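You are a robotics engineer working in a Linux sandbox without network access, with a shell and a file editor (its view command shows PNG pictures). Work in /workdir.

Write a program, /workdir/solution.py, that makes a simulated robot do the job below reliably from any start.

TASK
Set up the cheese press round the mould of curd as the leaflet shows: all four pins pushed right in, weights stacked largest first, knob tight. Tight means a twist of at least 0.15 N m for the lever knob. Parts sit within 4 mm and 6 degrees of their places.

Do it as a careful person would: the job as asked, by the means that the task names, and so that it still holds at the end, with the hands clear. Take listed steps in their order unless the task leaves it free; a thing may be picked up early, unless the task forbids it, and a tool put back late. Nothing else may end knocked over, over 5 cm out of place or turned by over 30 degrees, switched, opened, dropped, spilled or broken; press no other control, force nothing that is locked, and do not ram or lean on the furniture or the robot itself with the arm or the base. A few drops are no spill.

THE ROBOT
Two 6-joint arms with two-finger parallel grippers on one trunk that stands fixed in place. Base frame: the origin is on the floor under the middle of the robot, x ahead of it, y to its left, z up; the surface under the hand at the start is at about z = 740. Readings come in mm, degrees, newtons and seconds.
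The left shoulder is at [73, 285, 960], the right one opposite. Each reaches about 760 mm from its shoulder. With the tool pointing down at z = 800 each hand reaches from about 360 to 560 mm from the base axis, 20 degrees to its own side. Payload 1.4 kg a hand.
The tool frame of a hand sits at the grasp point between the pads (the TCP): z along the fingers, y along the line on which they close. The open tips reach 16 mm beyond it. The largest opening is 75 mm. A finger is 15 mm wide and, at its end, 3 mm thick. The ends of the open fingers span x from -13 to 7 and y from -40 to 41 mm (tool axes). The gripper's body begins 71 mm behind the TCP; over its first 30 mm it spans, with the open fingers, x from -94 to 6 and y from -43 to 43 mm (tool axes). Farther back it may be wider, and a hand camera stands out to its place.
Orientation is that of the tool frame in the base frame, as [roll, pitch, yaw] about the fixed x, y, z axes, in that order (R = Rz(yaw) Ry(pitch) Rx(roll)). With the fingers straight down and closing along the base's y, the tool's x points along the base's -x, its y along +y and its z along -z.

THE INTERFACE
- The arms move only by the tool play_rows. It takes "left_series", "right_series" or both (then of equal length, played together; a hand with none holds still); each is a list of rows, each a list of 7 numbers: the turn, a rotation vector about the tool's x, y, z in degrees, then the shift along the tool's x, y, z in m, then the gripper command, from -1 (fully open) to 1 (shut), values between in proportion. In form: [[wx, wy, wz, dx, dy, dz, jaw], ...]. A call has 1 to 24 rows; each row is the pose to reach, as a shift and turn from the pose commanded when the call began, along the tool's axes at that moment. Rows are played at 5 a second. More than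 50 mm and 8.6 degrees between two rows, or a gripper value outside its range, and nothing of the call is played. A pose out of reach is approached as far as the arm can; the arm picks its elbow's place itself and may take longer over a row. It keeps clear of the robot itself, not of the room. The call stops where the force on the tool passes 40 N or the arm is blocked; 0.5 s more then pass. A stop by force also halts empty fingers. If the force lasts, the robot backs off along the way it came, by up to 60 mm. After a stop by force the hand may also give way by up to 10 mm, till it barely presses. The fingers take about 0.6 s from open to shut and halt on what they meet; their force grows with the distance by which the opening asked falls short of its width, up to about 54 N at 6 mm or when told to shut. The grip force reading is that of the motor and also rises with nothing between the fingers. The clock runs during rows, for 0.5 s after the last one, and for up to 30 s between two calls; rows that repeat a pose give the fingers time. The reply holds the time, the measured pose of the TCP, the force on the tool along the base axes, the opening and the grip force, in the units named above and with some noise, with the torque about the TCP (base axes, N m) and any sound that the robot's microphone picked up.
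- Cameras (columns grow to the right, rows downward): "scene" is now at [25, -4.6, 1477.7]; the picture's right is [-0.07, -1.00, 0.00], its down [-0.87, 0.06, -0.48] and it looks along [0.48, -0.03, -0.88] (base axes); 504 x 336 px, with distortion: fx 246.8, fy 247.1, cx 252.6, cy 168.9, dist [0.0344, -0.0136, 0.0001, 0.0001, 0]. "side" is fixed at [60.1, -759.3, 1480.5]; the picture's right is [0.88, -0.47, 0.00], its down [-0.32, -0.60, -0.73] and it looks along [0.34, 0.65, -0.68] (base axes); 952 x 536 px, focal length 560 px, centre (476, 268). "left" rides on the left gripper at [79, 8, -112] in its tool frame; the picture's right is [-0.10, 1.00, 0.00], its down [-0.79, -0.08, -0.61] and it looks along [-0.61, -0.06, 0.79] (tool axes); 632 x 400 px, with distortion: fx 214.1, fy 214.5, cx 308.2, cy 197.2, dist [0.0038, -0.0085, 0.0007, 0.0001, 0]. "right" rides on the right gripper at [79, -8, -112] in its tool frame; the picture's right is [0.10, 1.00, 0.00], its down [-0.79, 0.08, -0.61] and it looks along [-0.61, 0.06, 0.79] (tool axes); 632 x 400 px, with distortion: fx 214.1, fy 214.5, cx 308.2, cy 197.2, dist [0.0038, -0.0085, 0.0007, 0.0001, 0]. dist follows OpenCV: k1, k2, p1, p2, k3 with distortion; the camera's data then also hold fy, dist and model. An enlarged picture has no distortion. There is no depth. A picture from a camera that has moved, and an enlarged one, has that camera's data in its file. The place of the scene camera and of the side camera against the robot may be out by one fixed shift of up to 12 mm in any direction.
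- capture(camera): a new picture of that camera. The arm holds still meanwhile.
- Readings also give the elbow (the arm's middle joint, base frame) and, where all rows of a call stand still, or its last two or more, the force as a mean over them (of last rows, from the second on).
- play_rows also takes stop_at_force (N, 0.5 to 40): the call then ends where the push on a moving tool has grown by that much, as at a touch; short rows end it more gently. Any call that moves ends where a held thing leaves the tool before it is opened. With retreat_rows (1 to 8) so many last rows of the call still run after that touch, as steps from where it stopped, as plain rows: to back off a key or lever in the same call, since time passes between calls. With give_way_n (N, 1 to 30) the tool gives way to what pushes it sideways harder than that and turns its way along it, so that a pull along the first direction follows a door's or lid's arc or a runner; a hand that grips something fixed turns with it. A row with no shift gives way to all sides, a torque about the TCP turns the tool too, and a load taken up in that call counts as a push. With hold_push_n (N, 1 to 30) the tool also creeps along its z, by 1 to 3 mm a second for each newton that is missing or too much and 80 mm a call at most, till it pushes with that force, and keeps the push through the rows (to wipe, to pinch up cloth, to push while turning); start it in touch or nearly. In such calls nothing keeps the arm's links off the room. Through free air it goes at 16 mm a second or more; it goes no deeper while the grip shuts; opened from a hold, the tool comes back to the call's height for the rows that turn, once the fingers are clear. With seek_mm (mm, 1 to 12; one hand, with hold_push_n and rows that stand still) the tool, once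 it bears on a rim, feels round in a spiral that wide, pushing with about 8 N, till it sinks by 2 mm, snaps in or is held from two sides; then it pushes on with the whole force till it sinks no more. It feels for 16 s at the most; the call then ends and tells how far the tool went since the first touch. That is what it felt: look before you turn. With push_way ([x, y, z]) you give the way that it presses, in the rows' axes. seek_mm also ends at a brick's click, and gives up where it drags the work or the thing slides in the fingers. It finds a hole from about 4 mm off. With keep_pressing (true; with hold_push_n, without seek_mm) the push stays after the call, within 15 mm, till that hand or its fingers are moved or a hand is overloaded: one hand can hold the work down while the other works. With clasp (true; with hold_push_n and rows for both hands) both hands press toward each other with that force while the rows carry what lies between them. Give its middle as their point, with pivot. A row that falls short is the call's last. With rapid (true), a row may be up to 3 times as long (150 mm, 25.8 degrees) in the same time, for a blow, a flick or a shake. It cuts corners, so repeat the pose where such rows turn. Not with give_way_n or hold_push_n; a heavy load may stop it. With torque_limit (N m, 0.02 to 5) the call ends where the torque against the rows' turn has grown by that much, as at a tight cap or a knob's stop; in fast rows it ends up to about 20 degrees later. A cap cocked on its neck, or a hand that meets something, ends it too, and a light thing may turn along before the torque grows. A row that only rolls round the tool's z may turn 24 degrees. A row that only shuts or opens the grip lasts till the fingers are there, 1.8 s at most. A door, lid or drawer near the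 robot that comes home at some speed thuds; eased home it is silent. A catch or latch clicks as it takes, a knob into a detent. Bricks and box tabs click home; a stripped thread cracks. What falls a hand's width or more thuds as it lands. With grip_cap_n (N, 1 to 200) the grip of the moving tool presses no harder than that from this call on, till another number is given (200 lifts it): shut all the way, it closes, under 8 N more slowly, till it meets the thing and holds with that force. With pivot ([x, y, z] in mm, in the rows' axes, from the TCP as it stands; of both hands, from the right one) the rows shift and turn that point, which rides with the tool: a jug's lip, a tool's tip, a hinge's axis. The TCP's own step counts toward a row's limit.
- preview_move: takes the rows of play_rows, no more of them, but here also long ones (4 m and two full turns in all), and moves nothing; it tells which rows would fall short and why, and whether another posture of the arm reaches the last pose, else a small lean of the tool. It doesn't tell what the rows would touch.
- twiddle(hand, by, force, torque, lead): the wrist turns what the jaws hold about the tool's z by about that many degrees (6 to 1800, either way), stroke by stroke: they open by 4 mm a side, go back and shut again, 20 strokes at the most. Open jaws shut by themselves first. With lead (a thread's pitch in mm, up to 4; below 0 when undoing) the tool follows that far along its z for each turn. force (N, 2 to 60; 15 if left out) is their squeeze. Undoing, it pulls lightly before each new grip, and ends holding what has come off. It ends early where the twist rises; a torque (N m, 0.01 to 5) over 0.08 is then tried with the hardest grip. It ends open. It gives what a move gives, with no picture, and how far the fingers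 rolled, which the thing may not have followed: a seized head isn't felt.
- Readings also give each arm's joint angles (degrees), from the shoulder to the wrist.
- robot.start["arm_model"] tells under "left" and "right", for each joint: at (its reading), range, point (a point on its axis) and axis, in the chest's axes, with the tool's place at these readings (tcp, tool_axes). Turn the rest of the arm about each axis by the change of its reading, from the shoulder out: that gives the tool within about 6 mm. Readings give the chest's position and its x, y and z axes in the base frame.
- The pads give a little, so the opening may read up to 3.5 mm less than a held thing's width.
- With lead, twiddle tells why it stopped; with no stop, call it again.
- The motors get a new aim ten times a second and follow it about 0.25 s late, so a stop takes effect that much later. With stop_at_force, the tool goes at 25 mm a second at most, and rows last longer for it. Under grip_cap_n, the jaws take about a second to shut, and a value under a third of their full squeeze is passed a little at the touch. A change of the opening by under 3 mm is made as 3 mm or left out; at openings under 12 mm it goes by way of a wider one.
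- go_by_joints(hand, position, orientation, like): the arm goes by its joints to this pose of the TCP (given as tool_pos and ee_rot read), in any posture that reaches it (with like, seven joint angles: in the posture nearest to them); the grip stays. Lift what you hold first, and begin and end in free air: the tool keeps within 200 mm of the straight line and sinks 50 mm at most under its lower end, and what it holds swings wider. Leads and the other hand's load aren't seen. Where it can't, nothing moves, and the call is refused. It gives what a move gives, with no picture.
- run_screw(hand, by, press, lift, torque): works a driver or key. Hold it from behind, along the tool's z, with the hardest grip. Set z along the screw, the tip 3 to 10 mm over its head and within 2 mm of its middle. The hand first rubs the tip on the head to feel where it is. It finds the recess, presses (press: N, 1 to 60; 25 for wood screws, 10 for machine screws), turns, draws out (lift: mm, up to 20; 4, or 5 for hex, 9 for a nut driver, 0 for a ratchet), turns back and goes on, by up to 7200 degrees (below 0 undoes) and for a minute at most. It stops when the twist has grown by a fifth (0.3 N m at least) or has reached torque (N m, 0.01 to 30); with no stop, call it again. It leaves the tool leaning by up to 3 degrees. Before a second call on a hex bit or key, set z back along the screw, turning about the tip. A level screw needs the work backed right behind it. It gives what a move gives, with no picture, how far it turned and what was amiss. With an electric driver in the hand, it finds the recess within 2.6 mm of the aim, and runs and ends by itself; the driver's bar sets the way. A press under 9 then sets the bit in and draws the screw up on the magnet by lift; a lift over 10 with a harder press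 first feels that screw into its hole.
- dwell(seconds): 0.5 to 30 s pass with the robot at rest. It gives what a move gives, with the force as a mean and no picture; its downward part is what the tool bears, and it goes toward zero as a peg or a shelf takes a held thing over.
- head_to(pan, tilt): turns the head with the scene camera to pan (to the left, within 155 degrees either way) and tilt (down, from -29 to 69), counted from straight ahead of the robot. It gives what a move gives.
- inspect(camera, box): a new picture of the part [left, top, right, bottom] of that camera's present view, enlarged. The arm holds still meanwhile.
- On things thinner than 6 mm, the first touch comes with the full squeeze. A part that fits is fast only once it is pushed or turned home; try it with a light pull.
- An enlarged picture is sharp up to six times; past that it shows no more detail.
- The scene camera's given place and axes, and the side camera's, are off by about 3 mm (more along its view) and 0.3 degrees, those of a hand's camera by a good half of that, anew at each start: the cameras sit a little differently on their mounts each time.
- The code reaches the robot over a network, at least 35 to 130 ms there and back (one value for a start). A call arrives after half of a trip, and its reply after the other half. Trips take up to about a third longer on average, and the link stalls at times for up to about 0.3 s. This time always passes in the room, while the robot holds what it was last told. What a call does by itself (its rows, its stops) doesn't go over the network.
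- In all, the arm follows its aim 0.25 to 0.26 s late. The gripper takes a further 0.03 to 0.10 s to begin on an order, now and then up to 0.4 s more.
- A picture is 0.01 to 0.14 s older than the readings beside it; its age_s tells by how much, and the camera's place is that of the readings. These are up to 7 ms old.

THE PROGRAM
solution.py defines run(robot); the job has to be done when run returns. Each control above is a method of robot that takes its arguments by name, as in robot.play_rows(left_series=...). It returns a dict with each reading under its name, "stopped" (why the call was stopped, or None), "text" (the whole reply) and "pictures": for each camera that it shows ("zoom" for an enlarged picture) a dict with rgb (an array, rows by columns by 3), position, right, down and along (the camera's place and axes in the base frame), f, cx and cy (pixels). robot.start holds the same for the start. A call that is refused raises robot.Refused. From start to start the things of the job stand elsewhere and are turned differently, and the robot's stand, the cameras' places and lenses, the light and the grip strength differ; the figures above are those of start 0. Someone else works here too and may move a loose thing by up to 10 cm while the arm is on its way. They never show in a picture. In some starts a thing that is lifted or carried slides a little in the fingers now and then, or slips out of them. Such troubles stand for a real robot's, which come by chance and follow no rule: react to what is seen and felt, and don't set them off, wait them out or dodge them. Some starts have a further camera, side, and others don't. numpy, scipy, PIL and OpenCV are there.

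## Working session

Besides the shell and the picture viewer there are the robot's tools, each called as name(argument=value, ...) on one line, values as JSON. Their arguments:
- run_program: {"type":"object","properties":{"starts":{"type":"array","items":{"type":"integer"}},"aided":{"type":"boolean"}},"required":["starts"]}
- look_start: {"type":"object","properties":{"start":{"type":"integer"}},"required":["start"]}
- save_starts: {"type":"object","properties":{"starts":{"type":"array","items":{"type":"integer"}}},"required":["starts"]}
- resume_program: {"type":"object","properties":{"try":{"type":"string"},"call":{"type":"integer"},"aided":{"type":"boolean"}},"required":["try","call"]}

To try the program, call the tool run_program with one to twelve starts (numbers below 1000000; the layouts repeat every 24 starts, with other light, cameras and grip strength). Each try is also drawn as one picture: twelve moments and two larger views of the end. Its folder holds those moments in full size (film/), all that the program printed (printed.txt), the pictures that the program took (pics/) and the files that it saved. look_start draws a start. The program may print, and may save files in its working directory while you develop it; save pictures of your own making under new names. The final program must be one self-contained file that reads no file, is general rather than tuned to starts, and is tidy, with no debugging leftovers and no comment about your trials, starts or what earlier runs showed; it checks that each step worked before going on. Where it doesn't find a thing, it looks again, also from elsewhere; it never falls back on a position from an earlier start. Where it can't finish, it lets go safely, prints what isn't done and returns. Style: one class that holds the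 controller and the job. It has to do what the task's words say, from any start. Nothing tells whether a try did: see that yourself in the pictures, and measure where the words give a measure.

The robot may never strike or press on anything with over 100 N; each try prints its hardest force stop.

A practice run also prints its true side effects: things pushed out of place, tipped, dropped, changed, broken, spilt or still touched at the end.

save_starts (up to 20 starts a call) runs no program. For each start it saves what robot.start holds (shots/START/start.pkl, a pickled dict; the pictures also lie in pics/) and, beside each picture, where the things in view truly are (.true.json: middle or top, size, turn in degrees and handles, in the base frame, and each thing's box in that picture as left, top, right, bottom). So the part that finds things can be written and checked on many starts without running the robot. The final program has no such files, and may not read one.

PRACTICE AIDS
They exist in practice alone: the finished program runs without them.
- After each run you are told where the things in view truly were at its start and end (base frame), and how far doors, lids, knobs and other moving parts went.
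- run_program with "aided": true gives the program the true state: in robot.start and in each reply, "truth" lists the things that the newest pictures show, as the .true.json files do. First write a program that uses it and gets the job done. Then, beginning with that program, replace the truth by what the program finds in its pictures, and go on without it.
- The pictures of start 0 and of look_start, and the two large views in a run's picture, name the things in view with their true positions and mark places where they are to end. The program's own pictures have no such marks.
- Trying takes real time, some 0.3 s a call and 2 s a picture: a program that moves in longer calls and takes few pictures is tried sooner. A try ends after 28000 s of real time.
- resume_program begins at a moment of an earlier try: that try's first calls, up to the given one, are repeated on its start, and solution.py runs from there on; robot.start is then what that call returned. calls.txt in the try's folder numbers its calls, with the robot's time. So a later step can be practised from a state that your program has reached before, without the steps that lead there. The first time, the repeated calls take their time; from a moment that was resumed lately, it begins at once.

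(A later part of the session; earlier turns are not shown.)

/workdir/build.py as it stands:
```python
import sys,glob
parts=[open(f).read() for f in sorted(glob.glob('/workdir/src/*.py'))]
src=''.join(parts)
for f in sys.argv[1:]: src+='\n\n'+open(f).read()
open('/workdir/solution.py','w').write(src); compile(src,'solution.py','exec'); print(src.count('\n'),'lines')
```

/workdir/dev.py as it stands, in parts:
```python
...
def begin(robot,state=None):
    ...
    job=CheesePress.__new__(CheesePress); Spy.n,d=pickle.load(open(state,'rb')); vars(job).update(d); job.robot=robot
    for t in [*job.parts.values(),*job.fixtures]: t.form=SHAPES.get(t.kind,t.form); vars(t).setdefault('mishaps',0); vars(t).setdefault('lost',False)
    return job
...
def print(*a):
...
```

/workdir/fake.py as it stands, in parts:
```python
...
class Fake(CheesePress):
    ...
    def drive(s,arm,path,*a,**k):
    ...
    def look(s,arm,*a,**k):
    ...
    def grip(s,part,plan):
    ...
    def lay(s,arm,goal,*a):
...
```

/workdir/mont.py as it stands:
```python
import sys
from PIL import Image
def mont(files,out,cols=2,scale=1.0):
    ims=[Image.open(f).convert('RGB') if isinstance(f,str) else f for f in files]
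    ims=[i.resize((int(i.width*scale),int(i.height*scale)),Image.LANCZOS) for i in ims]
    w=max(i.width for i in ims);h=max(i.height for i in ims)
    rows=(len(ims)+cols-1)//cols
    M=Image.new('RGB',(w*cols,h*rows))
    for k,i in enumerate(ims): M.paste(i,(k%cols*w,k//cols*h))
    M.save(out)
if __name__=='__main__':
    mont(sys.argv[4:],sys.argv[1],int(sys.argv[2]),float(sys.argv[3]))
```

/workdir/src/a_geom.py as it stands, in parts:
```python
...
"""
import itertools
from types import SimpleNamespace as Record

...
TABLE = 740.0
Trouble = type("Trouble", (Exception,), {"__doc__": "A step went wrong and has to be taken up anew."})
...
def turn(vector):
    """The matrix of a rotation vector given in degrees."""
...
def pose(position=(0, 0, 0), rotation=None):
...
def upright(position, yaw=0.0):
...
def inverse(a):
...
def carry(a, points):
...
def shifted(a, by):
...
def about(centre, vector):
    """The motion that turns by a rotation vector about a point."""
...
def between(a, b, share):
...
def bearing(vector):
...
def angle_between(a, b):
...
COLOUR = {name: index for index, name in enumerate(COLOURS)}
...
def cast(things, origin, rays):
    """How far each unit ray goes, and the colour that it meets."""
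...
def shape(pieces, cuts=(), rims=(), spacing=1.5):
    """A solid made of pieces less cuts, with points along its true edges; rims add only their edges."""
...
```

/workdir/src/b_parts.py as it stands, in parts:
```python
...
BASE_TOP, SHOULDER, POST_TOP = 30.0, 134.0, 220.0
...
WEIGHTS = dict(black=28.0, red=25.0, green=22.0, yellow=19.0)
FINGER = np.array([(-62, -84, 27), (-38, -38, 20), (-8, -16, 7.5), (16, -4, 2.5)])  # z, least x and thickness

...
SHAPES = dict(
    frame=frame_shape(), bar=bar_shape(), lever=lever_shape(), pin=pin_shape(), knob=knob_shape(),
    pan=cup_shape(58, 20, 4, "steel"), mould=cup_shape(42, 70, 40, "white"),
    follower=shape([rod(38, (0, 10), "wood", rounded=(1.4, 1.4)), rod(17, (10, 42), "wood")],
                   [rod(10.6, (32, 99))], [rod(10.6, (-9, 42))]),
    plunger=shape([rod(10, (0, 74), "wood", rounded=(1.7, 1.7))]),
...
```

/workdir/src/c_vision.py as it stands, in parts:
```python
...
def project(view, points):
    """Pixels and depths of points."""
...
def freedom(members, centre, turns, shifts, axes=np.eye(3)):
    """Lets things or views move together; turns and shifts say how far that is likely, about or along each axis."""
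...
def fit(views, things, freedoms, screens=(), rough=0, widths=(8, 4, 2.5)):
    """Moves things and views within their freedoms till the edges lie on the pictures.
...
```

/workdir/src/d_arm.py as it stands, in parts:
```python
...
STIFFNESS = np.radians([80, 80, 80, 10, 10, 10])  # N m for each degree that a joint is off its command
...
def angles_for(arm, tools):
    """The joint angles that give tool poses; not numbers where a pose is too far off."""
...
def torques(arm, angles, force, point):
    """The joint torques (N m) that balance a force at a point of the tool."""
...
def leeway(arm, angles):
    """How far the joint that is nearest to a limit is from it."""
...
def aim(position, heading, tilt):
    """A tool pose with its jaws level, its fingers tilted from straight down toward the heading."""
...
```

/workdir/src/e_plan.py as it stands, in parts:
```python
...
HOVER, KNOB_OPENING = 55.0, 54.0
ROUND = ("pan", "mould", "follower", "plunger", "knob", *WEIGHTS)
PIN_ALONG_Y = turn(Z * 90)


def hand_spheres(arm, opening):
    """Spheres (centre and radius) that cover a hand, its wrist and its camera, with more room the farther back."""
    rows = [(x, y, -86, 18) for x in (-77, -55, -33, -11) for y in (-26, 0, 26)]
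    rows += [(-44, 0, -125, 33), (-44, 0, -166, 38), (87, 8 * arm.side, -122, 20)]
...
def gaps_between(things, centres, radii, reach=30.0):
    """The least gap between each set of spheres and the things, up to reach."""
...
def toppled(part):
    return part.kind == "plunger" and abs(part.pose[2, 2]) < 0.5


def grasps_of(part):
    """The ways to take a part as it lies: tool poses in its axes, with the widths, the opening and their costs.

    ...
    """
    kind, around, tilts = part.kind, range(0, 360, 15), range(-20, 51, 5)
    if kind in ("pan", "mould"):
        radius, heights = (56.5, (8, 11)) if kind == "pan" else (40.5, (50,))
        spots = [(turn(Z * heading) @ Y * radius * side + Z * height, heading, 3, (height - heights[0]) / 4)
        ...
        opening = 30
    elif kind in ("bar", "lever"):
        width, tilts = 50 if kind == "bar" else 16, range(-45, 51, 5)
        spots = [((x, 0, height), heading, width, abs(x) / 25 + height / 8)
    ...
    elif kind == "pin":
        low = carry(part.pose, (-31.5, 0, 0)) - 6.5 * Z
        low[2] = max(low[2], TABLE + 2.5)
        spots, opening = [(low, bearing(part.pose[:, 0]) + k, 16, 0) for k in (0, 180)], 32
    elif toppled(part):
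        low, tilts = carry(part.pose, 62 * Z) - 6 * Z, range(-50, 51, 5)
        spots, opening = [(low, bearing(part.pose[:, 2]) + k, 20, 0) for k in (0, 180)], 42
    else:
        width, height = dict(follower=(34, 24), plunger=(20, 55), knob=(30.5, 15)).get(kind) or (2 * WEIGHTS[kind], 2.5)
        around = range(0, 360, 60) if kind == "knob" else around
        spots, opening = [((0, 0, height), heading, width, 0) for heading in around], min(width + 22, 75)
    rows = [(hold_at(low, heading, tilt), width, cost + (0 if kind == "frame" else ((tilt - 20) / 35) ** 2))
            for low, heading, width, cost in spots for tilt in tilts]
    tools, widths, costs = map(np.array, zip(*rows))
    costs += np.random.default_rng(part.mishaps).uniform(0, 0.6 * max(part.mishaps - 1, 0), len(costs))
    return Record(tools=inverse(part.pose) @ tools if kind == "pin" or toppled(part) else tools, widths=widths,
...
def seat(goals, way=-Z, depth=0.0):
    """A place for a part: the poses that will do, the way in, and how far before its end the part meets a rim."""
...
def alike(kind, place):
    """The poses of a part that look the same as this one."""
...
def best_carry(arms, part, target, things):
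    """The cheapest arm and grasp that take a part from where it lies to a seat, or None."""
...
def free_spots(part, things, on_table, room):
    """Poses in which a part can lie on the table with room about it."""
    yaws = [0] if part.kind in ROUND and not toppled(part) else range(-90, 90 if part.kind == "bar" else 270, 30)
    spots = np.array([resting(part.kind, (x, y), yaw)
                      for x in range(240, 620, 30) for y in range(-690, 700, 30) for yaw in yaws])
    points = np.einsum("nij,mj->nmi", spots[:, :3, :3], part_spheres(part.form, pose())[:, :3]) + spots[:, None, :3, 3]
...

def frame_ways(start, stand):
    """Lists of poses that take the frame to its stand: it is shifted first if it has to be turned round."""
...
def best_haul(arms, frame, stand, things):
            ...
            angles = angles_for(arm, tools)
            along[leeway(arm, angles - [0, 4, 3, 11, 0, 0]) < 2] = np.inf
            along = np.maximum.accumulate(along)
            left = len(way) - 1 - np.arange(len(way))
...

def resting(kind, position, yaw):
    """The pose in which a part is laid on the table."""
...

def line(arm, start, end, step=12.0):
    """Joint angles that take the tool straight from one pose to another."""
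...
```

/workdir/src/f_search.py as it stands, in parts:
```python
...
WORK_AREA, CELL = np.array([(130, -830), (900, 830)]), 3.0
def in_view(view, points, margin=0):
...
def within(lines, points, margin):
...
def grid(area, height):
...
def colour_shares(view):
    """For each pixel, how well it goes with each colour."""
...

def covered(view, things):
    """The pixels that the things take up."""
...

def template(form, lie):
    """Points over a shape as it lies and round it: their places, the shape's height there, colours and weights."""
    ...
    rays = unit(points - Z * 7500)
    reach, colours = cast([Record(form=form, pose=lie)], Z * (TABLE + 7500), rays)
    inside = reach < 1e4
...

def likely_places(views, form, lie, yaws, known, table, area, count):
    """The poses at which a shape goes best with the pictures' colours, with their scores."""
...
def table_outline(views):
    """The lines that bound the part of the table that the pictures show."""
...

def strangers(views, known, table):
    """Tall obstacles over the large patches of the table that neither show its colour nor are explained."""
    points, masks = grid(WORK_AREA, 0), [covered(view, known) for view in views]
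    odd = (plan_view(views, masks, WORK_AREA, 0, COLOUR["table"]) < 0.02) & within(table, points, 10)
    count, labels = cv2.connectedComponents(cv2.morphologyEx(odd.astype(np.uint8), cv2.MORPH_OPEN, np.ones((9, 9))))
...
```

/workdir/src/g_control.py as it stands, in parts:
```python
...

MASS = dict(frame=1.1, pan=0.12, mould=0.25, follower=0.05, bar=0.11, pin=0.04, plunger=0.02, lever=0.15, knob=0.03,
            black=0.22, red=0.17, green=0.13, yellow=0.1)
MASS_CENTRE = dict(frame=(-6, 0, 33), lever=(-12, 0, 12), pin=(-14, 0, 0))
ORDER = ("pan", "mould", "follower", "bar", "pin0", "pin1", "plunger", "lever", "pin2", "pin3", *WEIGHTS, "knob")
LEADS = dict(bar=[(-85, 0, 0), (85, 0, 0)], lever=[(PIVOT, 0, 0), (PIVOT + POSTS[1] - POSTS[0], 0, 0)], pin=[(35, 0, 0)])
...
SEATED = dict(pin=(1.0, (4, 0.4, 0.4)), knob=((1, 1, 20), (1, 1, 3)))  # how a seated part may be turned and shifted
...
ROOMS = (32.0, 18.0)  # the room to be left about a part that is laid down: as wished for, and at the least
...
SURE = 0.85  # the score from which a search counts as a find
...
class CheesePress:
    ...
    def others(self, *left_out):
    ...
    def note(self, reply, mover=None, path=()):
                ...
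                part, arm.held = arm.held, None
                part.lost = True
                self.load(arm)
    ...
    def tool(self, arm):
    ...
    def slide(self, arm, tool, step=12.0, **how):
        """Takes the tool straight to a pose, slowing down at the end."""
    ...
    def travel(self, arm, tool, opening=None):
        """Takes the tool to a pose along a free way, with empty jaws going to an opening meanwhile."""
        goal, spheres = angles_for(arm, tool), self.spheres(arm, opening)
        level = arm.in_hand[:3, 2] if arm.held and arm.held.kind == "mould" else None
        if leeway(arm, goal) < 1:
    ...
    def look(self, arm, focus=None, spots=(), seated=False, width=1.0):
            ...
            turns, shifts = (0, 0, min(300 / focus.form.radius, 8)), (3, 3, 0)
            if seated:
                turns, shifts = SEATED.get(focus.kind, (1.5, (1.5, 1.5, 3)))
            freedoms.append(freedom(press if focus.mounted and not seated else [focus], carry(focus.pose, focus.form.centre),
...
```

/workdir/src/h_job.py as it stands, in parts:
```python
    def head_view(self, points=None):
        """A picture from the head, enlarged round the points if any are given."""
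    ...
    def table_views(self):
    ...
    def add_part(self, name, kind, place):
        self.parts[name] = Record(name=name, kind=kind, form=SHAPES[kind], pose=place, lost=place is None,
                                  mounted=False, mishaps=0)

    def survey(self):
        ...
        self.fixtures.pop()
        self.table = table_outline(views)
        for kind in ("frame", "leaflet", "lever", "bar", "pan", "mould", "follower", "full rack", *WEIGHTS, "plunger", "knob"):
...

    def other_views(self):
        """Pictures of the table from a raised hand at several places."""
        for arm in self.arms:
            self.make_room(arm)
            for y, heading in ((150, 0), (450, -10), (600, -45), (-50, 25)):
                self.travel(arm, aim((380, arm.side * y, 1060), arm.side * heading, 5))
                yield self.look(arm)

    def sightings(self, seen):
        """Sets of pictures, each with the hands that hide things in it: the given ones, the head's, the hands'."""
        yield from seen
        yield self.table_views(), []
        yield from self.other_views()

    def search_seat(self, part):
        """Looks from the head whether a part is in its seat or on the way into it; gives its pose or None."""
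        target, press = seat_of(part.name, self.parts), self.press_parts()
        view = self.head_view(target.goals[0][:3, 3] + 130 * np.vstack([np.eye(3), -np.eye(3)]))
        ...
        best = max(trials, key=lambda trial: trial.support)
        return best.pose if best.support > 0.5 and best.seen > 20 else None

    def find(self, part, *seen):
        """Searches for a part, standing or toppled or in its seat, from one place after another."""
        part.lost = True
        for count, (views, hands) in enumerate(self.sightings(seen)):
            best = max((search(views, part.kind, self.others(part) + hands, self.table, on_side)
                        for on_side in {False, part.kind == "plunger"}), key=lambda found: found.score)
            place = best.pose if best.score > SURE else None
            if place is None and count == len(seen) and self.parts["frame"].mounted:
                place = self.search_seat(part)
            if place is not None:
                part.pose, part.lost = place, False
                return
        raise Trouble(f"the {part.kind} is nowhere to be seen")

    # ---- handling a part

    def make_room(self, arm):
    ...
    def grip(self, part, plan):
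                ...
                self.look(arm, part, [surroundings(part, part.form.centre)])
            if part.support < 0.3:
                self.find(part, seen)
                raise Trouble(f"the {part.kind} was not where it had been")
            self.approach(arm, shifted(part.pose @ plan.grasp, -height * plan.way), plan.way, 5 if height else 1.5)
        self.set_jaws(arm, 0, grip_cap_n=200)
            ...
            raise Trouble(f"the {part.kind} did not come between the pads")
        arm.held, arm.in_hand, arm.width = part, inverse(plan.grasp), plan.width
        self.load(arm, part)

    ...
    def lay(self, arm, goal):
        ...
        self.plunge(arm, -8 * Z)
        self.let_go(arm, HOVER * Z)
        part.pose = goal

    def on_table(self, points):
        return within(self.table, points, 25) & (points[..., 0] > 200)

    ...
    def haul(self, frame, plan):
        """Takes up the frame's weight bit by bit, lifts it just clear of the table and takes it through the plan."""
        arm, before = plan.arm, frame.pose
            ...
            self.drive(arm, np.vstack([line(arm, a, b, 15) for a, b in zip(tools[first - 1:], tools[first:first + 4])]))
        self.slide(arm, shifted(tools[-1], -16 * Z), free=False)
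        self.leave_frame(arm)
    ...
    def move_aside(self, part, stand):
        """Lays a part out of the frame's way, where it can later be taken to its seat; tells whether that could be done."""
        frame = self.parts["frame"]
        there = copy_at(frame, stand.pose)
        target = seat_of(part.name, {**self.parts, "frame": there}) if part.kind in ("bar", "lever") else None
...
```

```bash
cd /workdir; cat sub.py; cp -r src /tmp/src_039; cat > /tmp/p1.py <<'E'
from sub import *
# ---- lies and righting
sub(P,'''PIN_ALONG_Y = turn(Z * 90)
''','''PIN_ALONG_Y = turn(Z * 90)
# A part that has toppled: the angles about its x at which it can lie, and the height and width at which to pinch it.
TUMBLES = dict(mould=((90,), 60, 3), follower=((123,), 30, 34), bar=((90,), 9, 18), plunger=((90,), 55, 20),
               lever=((90, -90), 10, 20), knob=((80, 180), 23, 32),
               **{name: ((90,), 6, 2 * radius) for name, radius in WEIGHTS.items()})
''')
sub(P,'''    return part.kind == "plunger" and abs(part.pose[2, 2]) < 0.5''','''    return part.kind in TUMBLES and part.pose[2, 2] < 0.8''')
cut(P,'''    if kind in ("pan", "mould"):
        radius, heights''','''    elif kind in ("bar", "lever"):
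        width, tilts''','''    if toppled(part):
        _, height, width = TUMBLES[kind]
        across, tilts, opening = part.pose[:3, 0 if kind in ROUND else 2], range(-55, 56, 5), min(width + 24, 75)
        spots = [(carry(part.pose, (side, 0, height)) - 5 * Z, bearing(across) + k, width, 0)
                 for side in ((-40.5, 40.5) if kind == "mould" else (0,)) for k in (-90, 90)]
    elif kind in ("pan", "mould"):
        radius, height = (56.5, 11 + 2 * (part.mishaps % 2)) if kind == "pan" else (40.5, 50)
        spots = [(turn(Z * heading) @ Y * radius * side + Z * height, heading, 3, 0)
                 for heading in around for side in (-1, 1)]
        opening = 30
''')
cut(P,'''        low = carry(part.pose, (-31.5, 0, 0)) - 6.5 * Z''','''    else:
        width, height = dict(follower''','''        low = carry(part.pose, (-31.5, 0, 0)) - 6.2 * Z
        spots, opening = [(low, bearing(part.pose[:, 0]) + k, 16, 0) for k in (0, 180)], 32
''')
sub(P,'''    yaws = [0] if part.kind in ROUND and not toppled(part) else range''','''    yaws = [0] if part.kind in ROUND else range''')
sub(P,'''def frame_ways(start, stand):''','''def best_righting(arms, part, things, spots):
    """The carry that sets a toppled part down as nearly upright as a hand can, to drop the rest of the way."""
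    places = [place for spot in spots for place in alike(part.kind, spot)[::2]]
    places = np.random.default_rng(part.mishaps).permutation(np.reshape(places, (-1, 4, 4)))[:300]
    now = np.degrees(np.arctan2(part.pose[2, 1], part.pose[2, 2]))
    for lean in (0, 15, 30, 40, 50, 90) if len(places) else ():
        goals = places @ pose(Z * lean / 6) @ lying(part.kind, lean * np.sign(now))
        plan = best_carry(arms, part, seat(goals), things) if abs(now) - lean > 30 else None
        if plan:
            return plan
    return None


def frame_ways(start, stand):''')
cut(P,'''def resting(kind, position, yaw):''','''def line(arm''','''def lying(kind, tumble=0):
    """The pose of a part on level ground at the origin, tumbled by an angle about its x."""
    rotation = turn(Y * 4.3 if kind == "pin" else X * tumble)
    return pose(-Z * (SHAPES[kind].edges[:, :3] @ rotation[2]).min(), rotation)


def resting(kind, position, yaw):
    """The pose in which a part is laid on the table."""
    return upright((*position[:2], TABLE), yaw) @ lying(kind)


''')
sub(P,'''    spots = np.array([resting(part.kind, (x, y), yaw)
                      for x in range(240, 620, 30) for y in range(-690, 700, 30) for yaw in yaws])''','''    spots = np.array([upright((x, y, TABLE), yaw) for x in range(240, 620, 30) for y in range(-690, 700, 30)
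                      for yaw in yaws]) @ lying(part.kind)''')
sub(P,'''            along[leeway(arm, angles - [0, 4, 3, 11, 0, 0]) < 2] = np.inf
''','''            leads = torques(arm, angles, 9.81 * MASS["frame"] * Z, carry(inverse(grasps.tools[k]), MASS_CENTRE["frame"]))
            along += (np.abs(leads / STIFFNESS).max(1) / 10.5) ** 8
            along[leeway(arm, angles - [0, 4, 3, 11, 0, 0]) < 2] = np.inf
''')
# ---- searching
cut(F,'''def covered(view, things):''','''def template(form''','''def covered(view, things, floor=0.0):
    """The pixels that the things take up where they rise over a height above the table."""
    mask = np.zeros(view.size[::-1], np.uint8)
    for thing in things:
        for piece in thing.form.pieces:
            corners = carry(thing.pose, piece.corners if piece.planes is not None else carry(piece.frame, [
                (piece.radius * np.cos(a), piece.radius * np.sin(a), z) for a in np.arange(16) * np.pi / 8 for z in piece.span]))
            pixels, depth = project(view, corners)
            if depth.min() > 5 and corners[:, 2].max() > TABLE + floor + 1:
                cv2.fillConvexPoly(mask, cv2.convexHull(pixels.round().astype(np.int32)), 1)
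    return cv2.dilate(mask, np.ones((3, 3))) > 0


def plan_view(views, masks, area, height, colour, unknown=0.6):
    """A colour's share over a level plane; later views go over earlier ones, and hidden places count as unknown."""
    points = grid(area, height)
    result = np.full(points.shape[:2], unknown / 2, np.float32)
    for view, mask in zip(views, masks):
        shares = np.where(mask, np.float32(unknown), colour_shares(view)[colour].astype(np.float32))
        found = cv2.remap(shares, project(view, points)[0].astype(np.float32), None, cv2.INTER_LINEAR)
        result = np.where(in_view(view, points), found, result)
    return result


''')
sub(F,'''    reach, colours = cast([Record(form=form, pose=lie)], Z''','''    reach, colours = cast([Record(form=form, pose=shifted(lie, TABLE * Z))], Z''')
cut(F,'''def likely_places(''','''def strangers(''','''def likely_places(views, form, lie, yaws, known, floor, count):
    """The poses on a floor at which a shape goes best with the pictures' colours, with their scores."""
    rows, masks, layers = template(form, lie), [covered(view, known, floor.height) for view in views], {}
    pad = int(np.hypot(rows[:, 0], rows[:, 1]).max() / CELL) + 2
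    size, corner = np.array(grid(floor.area, 0).shape[:2]), floor.area[0]
    wider = np.array([corner - pad * CELL, corner + (size + pad) * CELL])
    allowed = within(floor.lines, grid(wider, 0), -10)
    for colour in np.unique(rows[:, 3]):
        around = colour == COLOUR["table"]
        sought = (floor.colour, 0.6) if around else (int(colour), 0.1)
        low = plan_view(views, masks, wider, floor.height, *sought)
        for height in np.unique(rows[rows[:, 3] == colour, 2]):
            high = plan_view(views, masks, wider, floor.height + height, *sought)
            layers[height, colour] = np.maximum(low, high) if around else np.sqrt(low * high) * allowed
    best, turned = np.zeros(size, np.float32), np.zeros(size)
    for yaw in yaws:
        score = np.zeros(size, np.float32)
        cells = (rows[:, :3] @ turn(Z * yaw)[:2].T / CELL).round().astype(int) + pad
        for (i, j), (height, colour, weight) in zip(cells, rows[:, 2:]):
            score += np.float32(weight) * layers[height, colour][i:i + size[0], j:j + size[1]]
        turned[score > best] = yaw
        best = np.maximum(best, score)
    found = []
    for _ in range(count):
        i, j = np.unravel_index(best.argmax(), size)
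        found.append((best[i, j], upright(np.r_[corner + CELL * np.array([i, j]), TABLE + floor.height], turned[i, j]) @ lie))
        cv2.circle(best, (int(j), int(i)), int(max(form.radius / 8, 14) / CELL), 0, -1)
    return found


def try_out(views, form, place, known, turns, shifts):
    """Fits a shape near a pose to the view that shows it best."""
    thing = Record(form=form, pose=place)
    points = carry(place, list(itertools.product(*zip(form.low, form.high))))
    view = max(views, key=lambda v: (in_view(v, points).sum(), v.focal[0]))
    fit([view], [thing], [freedom([thing], carry(place, form.centre), turns, shifts)], known, 1, (4, 2.5))
    thing.support *= min(thing.seen / 15, 1)
    return thing


def search(views, kind, known, floor, tumble=0):
    """Looks for a thing on a floor among the known ones; gives its likeliest pose and how sure that is."""
    form, best, plain = SHAPES[kind], Record(score=0, pose=None), kind in ROUND and tumble % 180 == 0
    yaws = [0] if plain else range(-30, 31, 3) if kind == "leaflet" else range(0, 360, 5 if form.radius > 60 else 15)
    places = likely_places(views, form, lying(kind, tumble), yaws, known, floor, 5)
    turns = 0 if plain and kind != "knob" else min(500 / form.radius, 10)
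    for share, place in places:
        if share < 0.75 * places[0][0] or best.score > share + 0.6:
            break
        for yaw in dict(knob=(0, 30), frame=(0, 180), lever=(0, 180)).get(kind, (0,)):
            thing = try_out(views, form, place @ upright((0, 0, 0), yaw), known, (0, 0, turns), (5, 5, 0))
            if share + thing.support > best.score:
                best = Record(score=share + thing.support, pose=thing.pose, share=share, askew=tumble != 0)
    return best


def search_widely(views, kind, known, floors):
    """Looks for a part in every way that it can lie on the floors, also propped on something."""
    finds = []
    for floor, tumble in itertools.product(floors, (0, *TUMBLES.get(kind, [()])[0])):
        finds.append(search(views, kind, known, floor, tumble))
        finds[-1].score -= 0.06 * (tumble != 0) + 0.1 * (floor.height > 0)
    for found in sorted(finds, key=lambda found: -found.score)[:2]:
        if found.pose is not None and kind != "frame":
            thing = try_out(views, SHAPES[kind], shifted(found.pose, 6 * Z), known, (8, 8, 3), (5, 5, 8))
            finds.append(Record(score=found.share + thing.support - 0.2, pose=thing.pose, askew=True))
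    return max(finds, key=lambda found: found.score)


def floor_over(points, height, colour):
    """A level surface that things can lie on, by points that span it."""
    return Record(lines=ConvexHull(points).equations, area=np.array([points.min(0), points.max(0)]), height=height,
                  colour=COLOUR[colour])


def table_top(views):
    """The part of the table that the pictures show."""
    masks = [np.zeros(view.size[::-1], bool) for view in views]
    blue = (plan_view(views, masks, WORK_AREA, 0, COLOUR["table"]) > 0.5).astype(np.uint8)
    _, labels, stats, _ = cv2.connectedComponentsWithStats(cv2.morphologyEx(blue, cv2.MORPH_OPEN, np.ones((5, 5))))
    large = 1 + np.flatnonzero(stats[1:, cv2.CC_STAT_AREA] > 2000)
    return floor_over(WORK_AREA[0] + CELL * np.argwhere(np.isin(labels, large)), 0, "table")


''')
sub(F,'within(table, points, 10)','within(table.lines, points, 10)')
# ---- job
sub(H,'self.table = table_outline(views)','self.table = table_top(views)')
sub(H,'within(self.table, points, 25)','within(self.table.lines, points, 25)')
sub(H,'''mounted=False, mishaps=0)''','''mounted=False, askew=False, doubtful=False, mishaps=0)''')
cut(H,'''    def other_views(self):''','''    def search_seat(''','''    def other_views(self):
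        """Pictures of the table from a raised hand at several places."""
        for arm in self.arms:
            self.make_room(arm)
            for x, y, heading in ((300, 150, 0), (330, 450, -10), (480, 560, -55), (280, -20, 0)):
                with contextlib.suppress(Trouble):
                    self.travel(arm, aim((x, arm.side * y, 1010), arm.side * heading, 15))
                    yield self.look(arm)

    def sightings(self, seen):
        """Sets of pictures, each with the hands that hide things in it: the given ones, the head's, the hands'."""
        yield from seen
        views, frame = self.table_views(), self.parts["frame"]
        yield views + ([] if frame.lost else [self.head_view(carry(frame.pose, BASE))]), []
        yield from self.other_views()

''')
cut(H,'''    def find(self, part, *seen):''','''    # ---- handling a part''','''    def find(self, part, *seen):
        """Searches for a part on the table, on the frame's base and in its seat, from one place after another."""
        frame, part.lost = self.parts["frame"], True
        floors = [self.table] + ([] if frame.lost else [floor_over(carry(frame.pose, BASE)[:, :2], BASE_TOP, "wood")])
        for count, (views, hands) in enumerate(self.sightings(seen)):
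            best = search_widely(views, part.kind, self.others(part) + hands, floors)
            if best.score < SURE and count == len(seen) and frame.mounted:
                best = self.search_seat(part)
            if best.score >= SURE:
                part.pose, part.askew, part.doubtful, part.lost = best.pose, best.askew, not hands, False
                return
        raise Trouble(f"the {part.kind} is nowhere to be seen")

''')
sub(H,'''on the way into it; gives its pose or None."""''','''on the way into it."""''')
sub(H,'''        return best.pose if best.support > 0.5 and best.seen > 20 else None''','''        return Record(score=0.35 + best.support * min(best.seen / 20, 1), pose=best.pose, askew=False)''')
sub(H,'''            if part.support < 0.3:
                self.find(part, seen)
                raise Trouble(f"the {part.kind} was not where it had been")
''','''            if part.support < 0.3 or part.doubtful and not plan.seated:
                before = part.pose
                self.find(part, seen)
                if part.doubtful or part.support < 0.3 or not lie_alike(part, before):
                    raise Trouble(f"the {part.kind} was not where it had been")
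                part.pose = before
''')
sub(H,'''        arm.held, arm.in_hand, arm.width = part, inverse(plan.grasp), plan.width
''','''        arm.held, arm.in_hand, arm.width, part.askew = part, inverse(plan.grasp), plan.width, False
''')
sub(H,'''        self.let_go(arm, HOVER * Z)
        part.pose = goal
''','''        self.let_go(arm, HOVER * (Z if goal[2, 2] > 0.99 else -self.tool(arm)[:3, 2]))
        part.pose = goal

    def set_upright(self, part):
        """Stands a toppled part up again, in as many goes as that takes."""
        for room in (*ROOMS, *ROOMS):
            spots = free_spots(part, self.others(part), self.on_table, room) if toppled(part) else ()
            plan = len(spots) and best_righting(self.arms, part, self.others(part), spots)
            if plan:
                self.take(part, plan)
                self.lay(plan.arm, plan.goal)
                self.find(part, self.look(plan.arm))
        if toppled(part):
            raise Trouble(f"the {part.kind} can't be stood up")
''')
sub(H,'''        if toppled(part):
            part.pose = about(carry(part.pose, part.form.centre), 180 * Z) @ part.pose
''','''        self.set_upright(part)
''')
sub(H,'''        frame = self.parts["frame"]
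        there = copy_at''','''        self.set_upright(part)
        frame = self.parts["frame"]
        there = copy_at''')
cut(H,'''        """Takes up the frame's weight bit by bit''','''        self.slide(arm, shifted(tools[-1], -16''','''        """Lifts the frame just clear of the table and takes it through the plan."""
        arm, before = plan.arm, frame.pose
        self.grip(frame, plan)
        change = frame.pose @ inverse(before)
        tools = [shifted(between(change @ place, place, min(k / 4, 1)), 12 * Z) @ plan.grasp
                 for k, place in enumerate(plan.places)]
        tools = [self.tool(arm), tools[0], *tools]
        for first in range(0, len(tools) - 1, 5):
            self.drive(arm, np.vstack([line(arm, a, b, 15) for a, b in zip(tools[first:], tools[first + 1:first + 6])]))
''')
sub(P,'''def grasps_of(part):''','''def lie_alike(part, place):
    """Whether a part lies much as it would at a pose."""
    centres = [carry(each, part.form.centre) for each in (part.pose, place)]
    axis = 2 if part.kind in ROUND else 0
    cosines = np.abs((part.pose[:3, :3] * place[:3, :3]).sum(0)) if part.kind == "bar" else (part.pose * place)[:3, :3].sum(0)
    return np.linalg.norm(centres[0] - centres[1]) < 6 and cosines[axis] > 0.97 and abs(part.pose[2, 2] - place[2, 2]) < 0.3


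def grasps_of(part):''')
sub(G,'''            if seated:
                turns, shifts = SEATED''','''            if focus.askew:
                turns, shifts = (3, 3, turns[2]), 3
            if seated:
                turns, shifts = SEATED''')
sub(G,'''if arm.held and arm.held.kind == "mould" else None''','''if arm.held and arm.held.kind == "mould" and not toppled(arm.held) else None''')
sub(G,'''MASS = dict(frame=1.1, pan=0.12, mould=0.25, follower=0.05, bar=0.11, pin=0.04, plunger=0.02, lever=0.15, knob=0.03,
            black=0.22, red=0.17, green=0.13, yellow=0.1)
MASS_CENTRE = dict(frame=(-6, 0, 33), lever=(-12, 0, 12), pin=(-14, 0, 0))
''','')
sub(B,'''FINGER = np.array(''','''BASE = [(x, y, BASE_TOP) for x in (-160, 160) for y in (-75, 75)]
MASS = dict(frame=1.1, pan=0.12, mould=0.25, follower=0.05, bar=0.11, pin=0.04, plunger=0.02, lever=0.15, knob=0.03,
            black=0.22, red=0.17, green=0.13, yellow=0.1)
MASS_CENTRE = dict(frame=(-6, 0, 33), lever=(-12, 0, 12), pin=(-14, 0, 0))
FINGER = np.array(''')
sub(A,'import itertools\n','import contextlib\nimport itertools\n')
E
python /tmp/p1.py && python build.py && python -c "import solution" && cat fake.py lib.py t31.py
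```

```text
def rd(f): return open(f if '.' in f and f[1]!='_' else 'src/'+f).read()
def wr(f,s): open(f if '.' in f and f[1]!='_' else 'src/'+f,'w').write(s)
def sub(f,a,b,n=1):
    s=rd(f); assert s.count(a)>=1,(f,a); wr(f,s.replace(a,b) if n==0 else s.replace(a,b,n))
def cut(f,a,b,new):
    s=rd(f); i=s.index(a); j=s.index(b,i+1) if b else len(s); wr(f,s[:i]+new+s[j:])
A,B,C,D,P,F,G,H='a_geom.py','b_parts.py','c_vision.py','d_arm.py','e_plan.py','f_search.py','g_control.py','h_job.py'
2043 lines
"""offline kinematic stand-in: python fake.py layout|state.pkl ..."""
import sys,time,traceback
from lib import *
for _f in ('g_control','h_job'): pass
exec(open('src/g_control.py').read()+open('src/h_job.py').read())
st=pickle.load(open('shots/0/start.pkl','rb'))
class Fake(CheesePress):
    def __init__(s,arg):
        s.out=[]; s.rows=0
        if arg.endswith('.pkl'):
            vars(s).update(pickle.load(open(arg,'rb'))[1])
            for t in [*s.parts.values(),*s.fixtures]: t.form=SHAPES.get(t.kind,t.form); t.mishaps=0; t.lost=False
        else:
            s.parts,s.fixtures=true_world(int(arg)); fr=s.parts['frame'].pose[:3,3]
            s.fixtures.append(Record(kind='leaflet',form=SHAPES['leaflet'],pose=upright(fr+(225,0,0))))
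            x0=s.parts['lever'].pose[0,3]-40; y=fr[1]+30
            s.table=np.array([[-1,0,x0],[1,0,-898],[0,1,-(y+620)],[0,-1,y-700]],float)
            s.arms=[make_arm(h,st['arm_model'][h],np.array(st['chest position'])) for h in('left','right')]
            for arm in s.arms:
                arm.motor=arm.link=angles_for(arm,aim((60,arm.side*560,980),arm.side*90,10))
                arm.opening,arm.jaw,arm.held,arm.centre=75.,-1.,None,np.zeros(3)
        for arm in s.arms: arm.faults.mean[:]=0
    def drive(s,arm,path,*a,**k):
        if not np.isfinite(path).all(): raise Trouble('cant reach')
        lw=leeway(arm,path).min()
        if lw<2: s.out.append('[LIMIT %.0f %s]'%(lw,sys._getframe(2).f_code.co_name))
        arm.motor=arm.link=path[-1].copy(); s.rows+=len(path)+4
        if arm.jaw<1: arm.opening=(1-arm.jaw)*37.5
        if arm.held: arm.held.pose=s.tool(arm)@arm.in_hand
    def plunge(s,arm,shift): s.drive(arm,line(arm,s.tool(arm),shifted(s.tool(arm),shift),1.6))
    def look(s,arm,*a,**k):
        for t in s.things: t.support=1; t.seen=100
        return [],[]
    def grip(s,part,plan):
        s.out.append('%s:%s%d/%.1f'%(part.name[:4],plan.arm.name[0].upper(),round(tilt_of(part.pose@plan.grasp)),plan.cost)); s.w=plan.width
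        return super().grip(part,plan)
    def set_jaws(s,arm,o,*a,**k):
        super().set_jaws(arm,o,*a,**k)
        if o==0: arm.opening=s.w
    def lay(s,arm,goal,*a):
        s.out.append('>(%d,%d,%d)'%(*goal[:2,3],bearing(goal[:,0]))); return super().lay(arm,goal,*a)
    def haul(s,frame,plan):
        r=super().haul(frame,plan); s.out.append('>(%d,%d,%d)'%(*frame.pose[:2,3],bearing(frame.pose[:,0]))); return r
def main(arg):
    t0=time.time(); j=Fake(arg)
    try:
        if not j.parts['frame'].mounted: j.place_frame(j.parts['frame'])
        for n in ORDER:
            if not j.parts[n].mounted: j.mount(j.parts[n])
        s=best_stroke(j.arms,j.parts['knob'],j.others(j.parts['knob'])); j.out.append('stroke %s%d/%d'%(s.arm.name[0],len(s.tools),tilt_of(s.tools[0])) if s else 'NOSTROKE')
    except Trouble as t:
        j.out.append('FAIL %s @%s'%(t,'/'.join(f.name for f in traceback.extract_tb(t.__traceback__)[1:])))
        tb=t.__traceback__
        while tb.tb_next: tb=tb.tb_next
        j.loc=tb.tb_frame.f_locals
    print(arg.split('/')[-2] if '/' in arg else arg,' '.join(j.out),'| %.0fs cpu, %.0fs sim'%(time.time()-t0,j.rows/5),flush=True)
    return j
if __name__=='__main__':
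    for a in sys.argv[1:]: main(a)
import glob,pickle,sys,os,json
for _f in ('a_geom','b_parts','c_vision','d_arm','e_plan','f_search'): exec(open('/workdir/src/%s.py'%_f).read())
from PIL import Image
from mont import mont
np.set_printoptions(precision=2,suppress=True,linewidth=200)
def draw(view,things,screens=(),k=2,crop=None,gap=2.5):
    im=cv2.resize(np.clip(view.rgb,0,255).astype(np.uint8),None,fx=k,fy=k,interpolation=cv2.INTER_CUBIC)
    e=visible_edges(view,things,screens,gap=gap)
    for p,c in zip(e.pixel,e.contrast):
        q=np.round((p+.5)*k-.5).astype(int); im[q[1]:q[1]+1+(k>2),q[0]:q[0]+1+(k>2)]=(0,255,0) if c.any() else (255,0,255)
    if crop is not None: im=im[int(crop[1]*k):int(crop[3]*k),int(crop[0]*k):int(crop[2]*k)]
    return Image.fromarray(im)
NAMES={'press frame':'frame','whey pan':'pan','cheese mould':'mould','follower disc':'follower','guide bar':'bar','plunger rod':'plunger','press lever':'lever','steel pin':'pin','black weight':'black','red weight':'red','green weight':'green','yellow weight':'yellow','lever knob':'knob'}
def truth(s):
    T={}
    for f in sorted(glob.glob(f'/workdir/shots/{s%24}/pics/*.true.json')):
        for t in json.load(open(f))['things']: T[(t['name'],tuple(t['centre']))]=t
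    return list(T.values())
def true_things(T):
    out=[]
    for t in T:
        n=NAMES[t['name']];c=np.array(t['centre'])
        out.append(Record(name=n,kind=n,form=SHAPES[n],pose=upright(c,t['yaw']+90) if n=='pin' else upright([c[0],c[1],740],t['yaw'])))
    pins=[t for t in out if t.name=='pin']
    if len(pins)==4: out.append(Record(name='rack',kind='rack',form=SHAPES['rack'],pose=pose(np.mean([p.pose[:3,3] for p in pins],0)*[1,1,0]+Z*740,pins[0].pose[:3,:3])))
    return out
def read_pose(r,h): return pose(r[h+'_tool_pos'],Rotation.from_euler('xyz',r[h+'_ee_rot'],degrees=True).as_matrix())
def wire(im,view,thing,k=1,col=(0,255,0)):
    im=np.array(im)
    for pc in thing.form.pieces:
        px=(project(view,carry(thing.pose,pc.corners))[0]+.5)*k-.5
        cv2.polylines(im,[(cv2.convexHull(px.astype(np.float32))*16).astype(np.int32)],True,col,1,cv2.LINE_AA,4)
    return Image.fromarray(im)
def ray(v,px):
    f=(np.array(px,float)-v.middle)/v.focal
    g=f.copy()
    for _ in range(5):
        s=g@g; g=f/(1+v.bend[0]*s+v.bend[1]*s*s)
    return unit(v.pose[:3,:3]@np.r_[g,1])
def onplane(v,px,z=740):
    r=ray(v,px); e=v.pose[:3,3]; return e+r*(z-e[2])/r[2]
def sideview(s,cam='side'):
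    d=pickle.load(open(f'/workdir/shots/{s}/start.pkl','rb'))
    v=make_view(d['pictures'][cam]); th=true_things(truth(s))
    fit([v],th,[freedom([v],v.pose[:3,3],.4,8)],rough=True); return v
ORDER = ("pan", "mould", "follower", "bar", "pin0", "pin1", "plunger", "lever", "pin2", "pin3", *WEIGHTS, "knob")
def true_world(s):
    T=true_things(truth(s)); parts={}; fx=[Record(kind='robot',form=SHAPES['robot'],pose=pose())]; k=0
    for t in T:
        t.mounted=False; t.mishaps=0; t.lost=False
        if t.kind=='rack': fx.append(t)
        elif t.kind=='pin': t.name='pin%d'%k; parts[t.name]=t; k+=1
        else: parts[t.name]=t
    return parts,fx
def tilt_of(T): return np.degrees(np.arctan2(-T[2,0],-T[2,2]))
from fake import *
# toppled plunger and put_aside checks
rng=np.random.default_rng(int(sys.argv[1]))
for k in range(5):
    j=Fake('runs/030_start0/S0415_knob.pkl'); t0=time.time()
    for n in ('knob','black','red','green','yellow','lever','pin2','pin3'): j.parts[n].pose=None; j.parts[n].mounted=False
    j.parts['lever'].pose=upright((240,-80,740),-90)
    p=j.parts['plunger']; p.mounted=False; p.mishaps=1
    p.pose=upright((rng.uniform(280,520),rng.uniform(330,480),0),rng.uniform(0,360))@pose((-37,0,750),turn(Y*90)); j.out.append(str((p.pose[:2,3].round(),round(bearing(p.pose[:,2])))))
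    for a in range(3):
        try: j.mount(p); break
        except Trouble as t: j.out.append('FAIL %s'%t); p.mishaps+=1; j.free_hands()
    print(' '.join(j.out),'%.0fs'%(time.time()-t0))
```

```bash
cd /workdir; cat > /tmp/p2.py <<'E'
from sub import *
cut(P,'def lie_alike(','def grasps_of(','')
sub(H,'''                before = part.pose
                self.find(part, seen)
                if part.doubtful or part.support < 0.3 or not lie_alike(part, before):
                    raise Trouble(f"the {part.kind} was not where it had been")
                part.pose = before
''','''                part.doubtful = False
                self.find(part, seen)
                raise Trouble(f"the {part.kind} had to be looked for anew")
''')
sub(H,'part.pose, part.askew, part.doubtful, part.lost = best.pose, best.askew, not hands, False','part.pose, part.askew, part.lost = best.pose, best.askew, False')
sub(G,'part.lost = True','part.lost = part.doubtful = True')
sub('fake.py','s.table=np.array([[-1,0,x0],[1,0,-898],[0,1,-(y+620)],[0,-1,y-700]],float)','s.table=floor_over(np.array([(x0,y-700),(898,y-700),(898,y+620),(x0,y+620)]),0,"table")')
sub('fake.py','t.mishaps=0; t.lost=False','t.mishaps=0; t.lost=t.askew=t.doubtful=False\n            if isinstance(s.table,np.ndarray): s.table=Record(lines=s.table,area=WORK_AREA,height=0,colour=0)')
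sub('lib.py','t.mishaps=0; t.lost=False','t.mishaps=0; t.lost=t.askew=t.doubtful=False')
sub('fake.py','''    def haul(s''','''    def find(s,part,*a):
        lean=angle_between(part.pose[:3,2],Z); s.out.append('lean%d'%lean)
        part.pose=upright((*part.pose[:2,3],740),bearing(part.pose[:,0]))@lying(part.kind,0 if lean<60 else 80)
    def haul(s''')
sub('dev.py',"vars(t).setdefault('lost',False)","[vars(t).setdefault(k,False) for k in('lost','askew','doubtful')]\n    if isinstance(job.table,np.ndarray): job.table=Record(lines=job.table,area=WORK_AREA,height=0,colour=0)")
E
python /tmp/p2.py; cat > t33.py <<'E'
from fake import *
# righting of toppled parts, kinematic
import glob
rng=np.random.default_rng(int(sys.argv[1]))
for kind in sys.argv[2:]:
  for k in range(6):
    j=Fake(glob.glob('runs/039_start%d/S*_%s.pkl'%((71,49,53)[k%3],kind))[0]); t0=time.time()
    p=j.parts[kind]; p.mishaps=2
    while True:
        tb=rng.choice(TUMBLES[kind][0])
        p.pose=upright((rng.uniform(260,560),rng.uniform(-450,550),740),rng.uniform(0,360) if tb!=180 else rng.uniform(0,60))@lying(kind,tb)
        if gaps_between(j.others(p),carry(p.pose,p.form.edges[:,:3])[None],0.)[0]>15: break
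    j.out.append(kind+str((p.pose[:2,3].round(),round(bearing(p.pose[:,0])),int(tb))))
    try: j.set_upright(p)
    except Trouble as t: j.out.append('FAIL %s'%t)
    print(' '.join(j.out),'%.0fs'%(time.time()-t0),flush=True)
E
export OMP_NUM_THREADS=1; (python t33.py 0 knob plunger follower yellow > o1.txt 2>&1 &  python t33.py 1 mould bar lever > o2.txt 2>&1; wait); cat o1.txt o2.txt | sed 's/array//' | cut -c1-200
python - <<'E'
from fake import *
j=Fake('0')
for arm in j.arms:
    print([round(float(leeway(arm,angles_for(arm,aim((x, arm.side * y, 1010), arm.side * heading, 15))))) for x, y, heading in ((300, 150, 0), (330, 450, -10), (480, 560, -55), (280, -20, 0))])
print(arm.limits)
E
```

```text
knob(([ 341., -409.]), 1, 180) knob:R-35/4.8 >(600,-150,119) lean90 FAIL the knob can't be stood up 2s
knob(([504., 463.]), 36, 180) FAIL the knob can't be stood up 1s
knob(([423., 485.]), 49, 180) FAIL the knob can't be stood up 1s
knob(([261., 407.]), 2, 180) knob:L45/3.1 >(240,330,0) lean90 knob:R45/2.1 >(270,-240,-149) lean0 1s
knob(([313., 413.]), 32, 180) knob:L-35/4.7 >(600,330,90) lean90 FAIL the knob can't be stood up 1s
knob(([461., 197.]), -138, 80) knob:L35/1.7 >(300,240,-30) lean0 0s
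plunger(([375., 547.]), -7, 90) plun:L35/2.3 >(360,450,29) lean0 0s
plunger(([466., 200.]), -112, 90) plun:L35/2.0 >(300,300,0) lean0 0s
plunger(([527., 484.]), 129, 90) plun:L25/2.1 >(570,540,119) lean50 0s
plunger(([ 523., -391.]), 121, 90) plun:R15/2.0 >(570,-90,119) lean40 0s
plunger(([ 329., -398.]), 146, 90) plun:R-25/2.9 >(570,-600,59) lean0 0s
plunger(([350., 222.]), 72, 90) plun:L-20/5.4 >(570,540,119) lean15 0s
follower(([546.,  50.]), 153, 123) FAIL the follower can't be stood up 1s
follower(([446., 545.]), -18, 123) FAIL the follower can't be stood up 1s
follower(([480., 261.]), -24, 123) FAIL the follower can't be stood up 1s
follower(([ 550., -435.]), -49, 123) FAIL the follower can't be stood up 1s
follower(([554., 507.]), 54, 123) FAIL the follower can't be stood up 1s
follower(([552., 440.]), -64, 123) FAIL the follower can't be stood up 1s
yellow(([ 404., -218.]), -71, 90) yell:R35/1.7 >(240,-330,-30) lean15 0s
yellow(([ 537., -184.]), -166, 90) yell:R0/1.9 >(600,-360,90) lean40 1s
yellow(([393., 481.]), 15, 90) yell:L35/1.9 >(330,300,0) lean15 1s
yellow(([ 476., -434.]), -87, 90) yell:R35/1.5 >(240,-330,-30) lean15 0s
yellow(([414., 479.]), 24, 90) yell:L35/2.0 >(240,270,-30) lean15 1s
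yellow(([ 512., -383.]), 124, 90) yell:R5/1.8 >(600,-540,59) lean40 0s
mould(([ 343., -289.]), -11, 90) FAIL the mould can't be stood up 1s
mould(([493., 163.]), -30, 90) FAIL the mould can't be stood up 1s
mould(([279., 191.]), -53, 90) FAIL the mould can't be stood up 1s
mould(([ 317., -368.]), -52, 90) FAIL the mould can't be stood up 1s
mould(([518., 427.]), 170, 90) FAIL the mould can't be stood up 1s
mould(([ 342., -443.]), -128, 90) FAIL the mould can't be stood up 1s
bar(([ 467., -271.]), 143, 90) bar:R0/2.4 >(600,-330,59) lean30 1s
bar(([478., 204.]), 155, 90) bar:L15/1.8 >(450,180,59) lean30 1s
bar(([386., 215.]), 164, 90) bar:L0/2.3 >(570,270,59) lean30 1s
bar(([ 514., -326.]), -96, 90) bar:R10/1.6 >(600,-330,59) lean30 1s
bar(([448., 244.]), -172, 90) bar:L5/1.8 >(480,180,59) lean30 1s
bar(([320., 538.]), -87, 90) bar:L0/2.3 >(570,270,59) lean30 1s
lever(([ 411., -433.]), 178, 90) leve:R15/1.5 >(540,-300,119) lean30 1s
lever(([346., 298.]), 159, -90) leve:L25/1.6 >(600,390,-120) lean30 1s
lever(([442., 356.]), -133, 90) leve:L15/1.4 >(510,570,150) lean30 1s
lever(([283., 513.]), -166, -90) leve:L25/1.5 >(420,-240,180) lean30 1s
lever(([419., 162.]), 12, -90) leve:L15/1.4 >(600,390,-59) lean30 1s
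lever(([316., 225.]), -155, -90) leve:L10/1.6 >(570,390,-90) lean30 1s
[18, 16, -99, 8]
[18, 16, -99, 8]
[[-120.    120.  ]
 [ -87.99  118.01]
 [  12.    161.21]
 [ -74.22  101.78]
 [ -88.     88.  ]
 [-118.    118.  ]]
```

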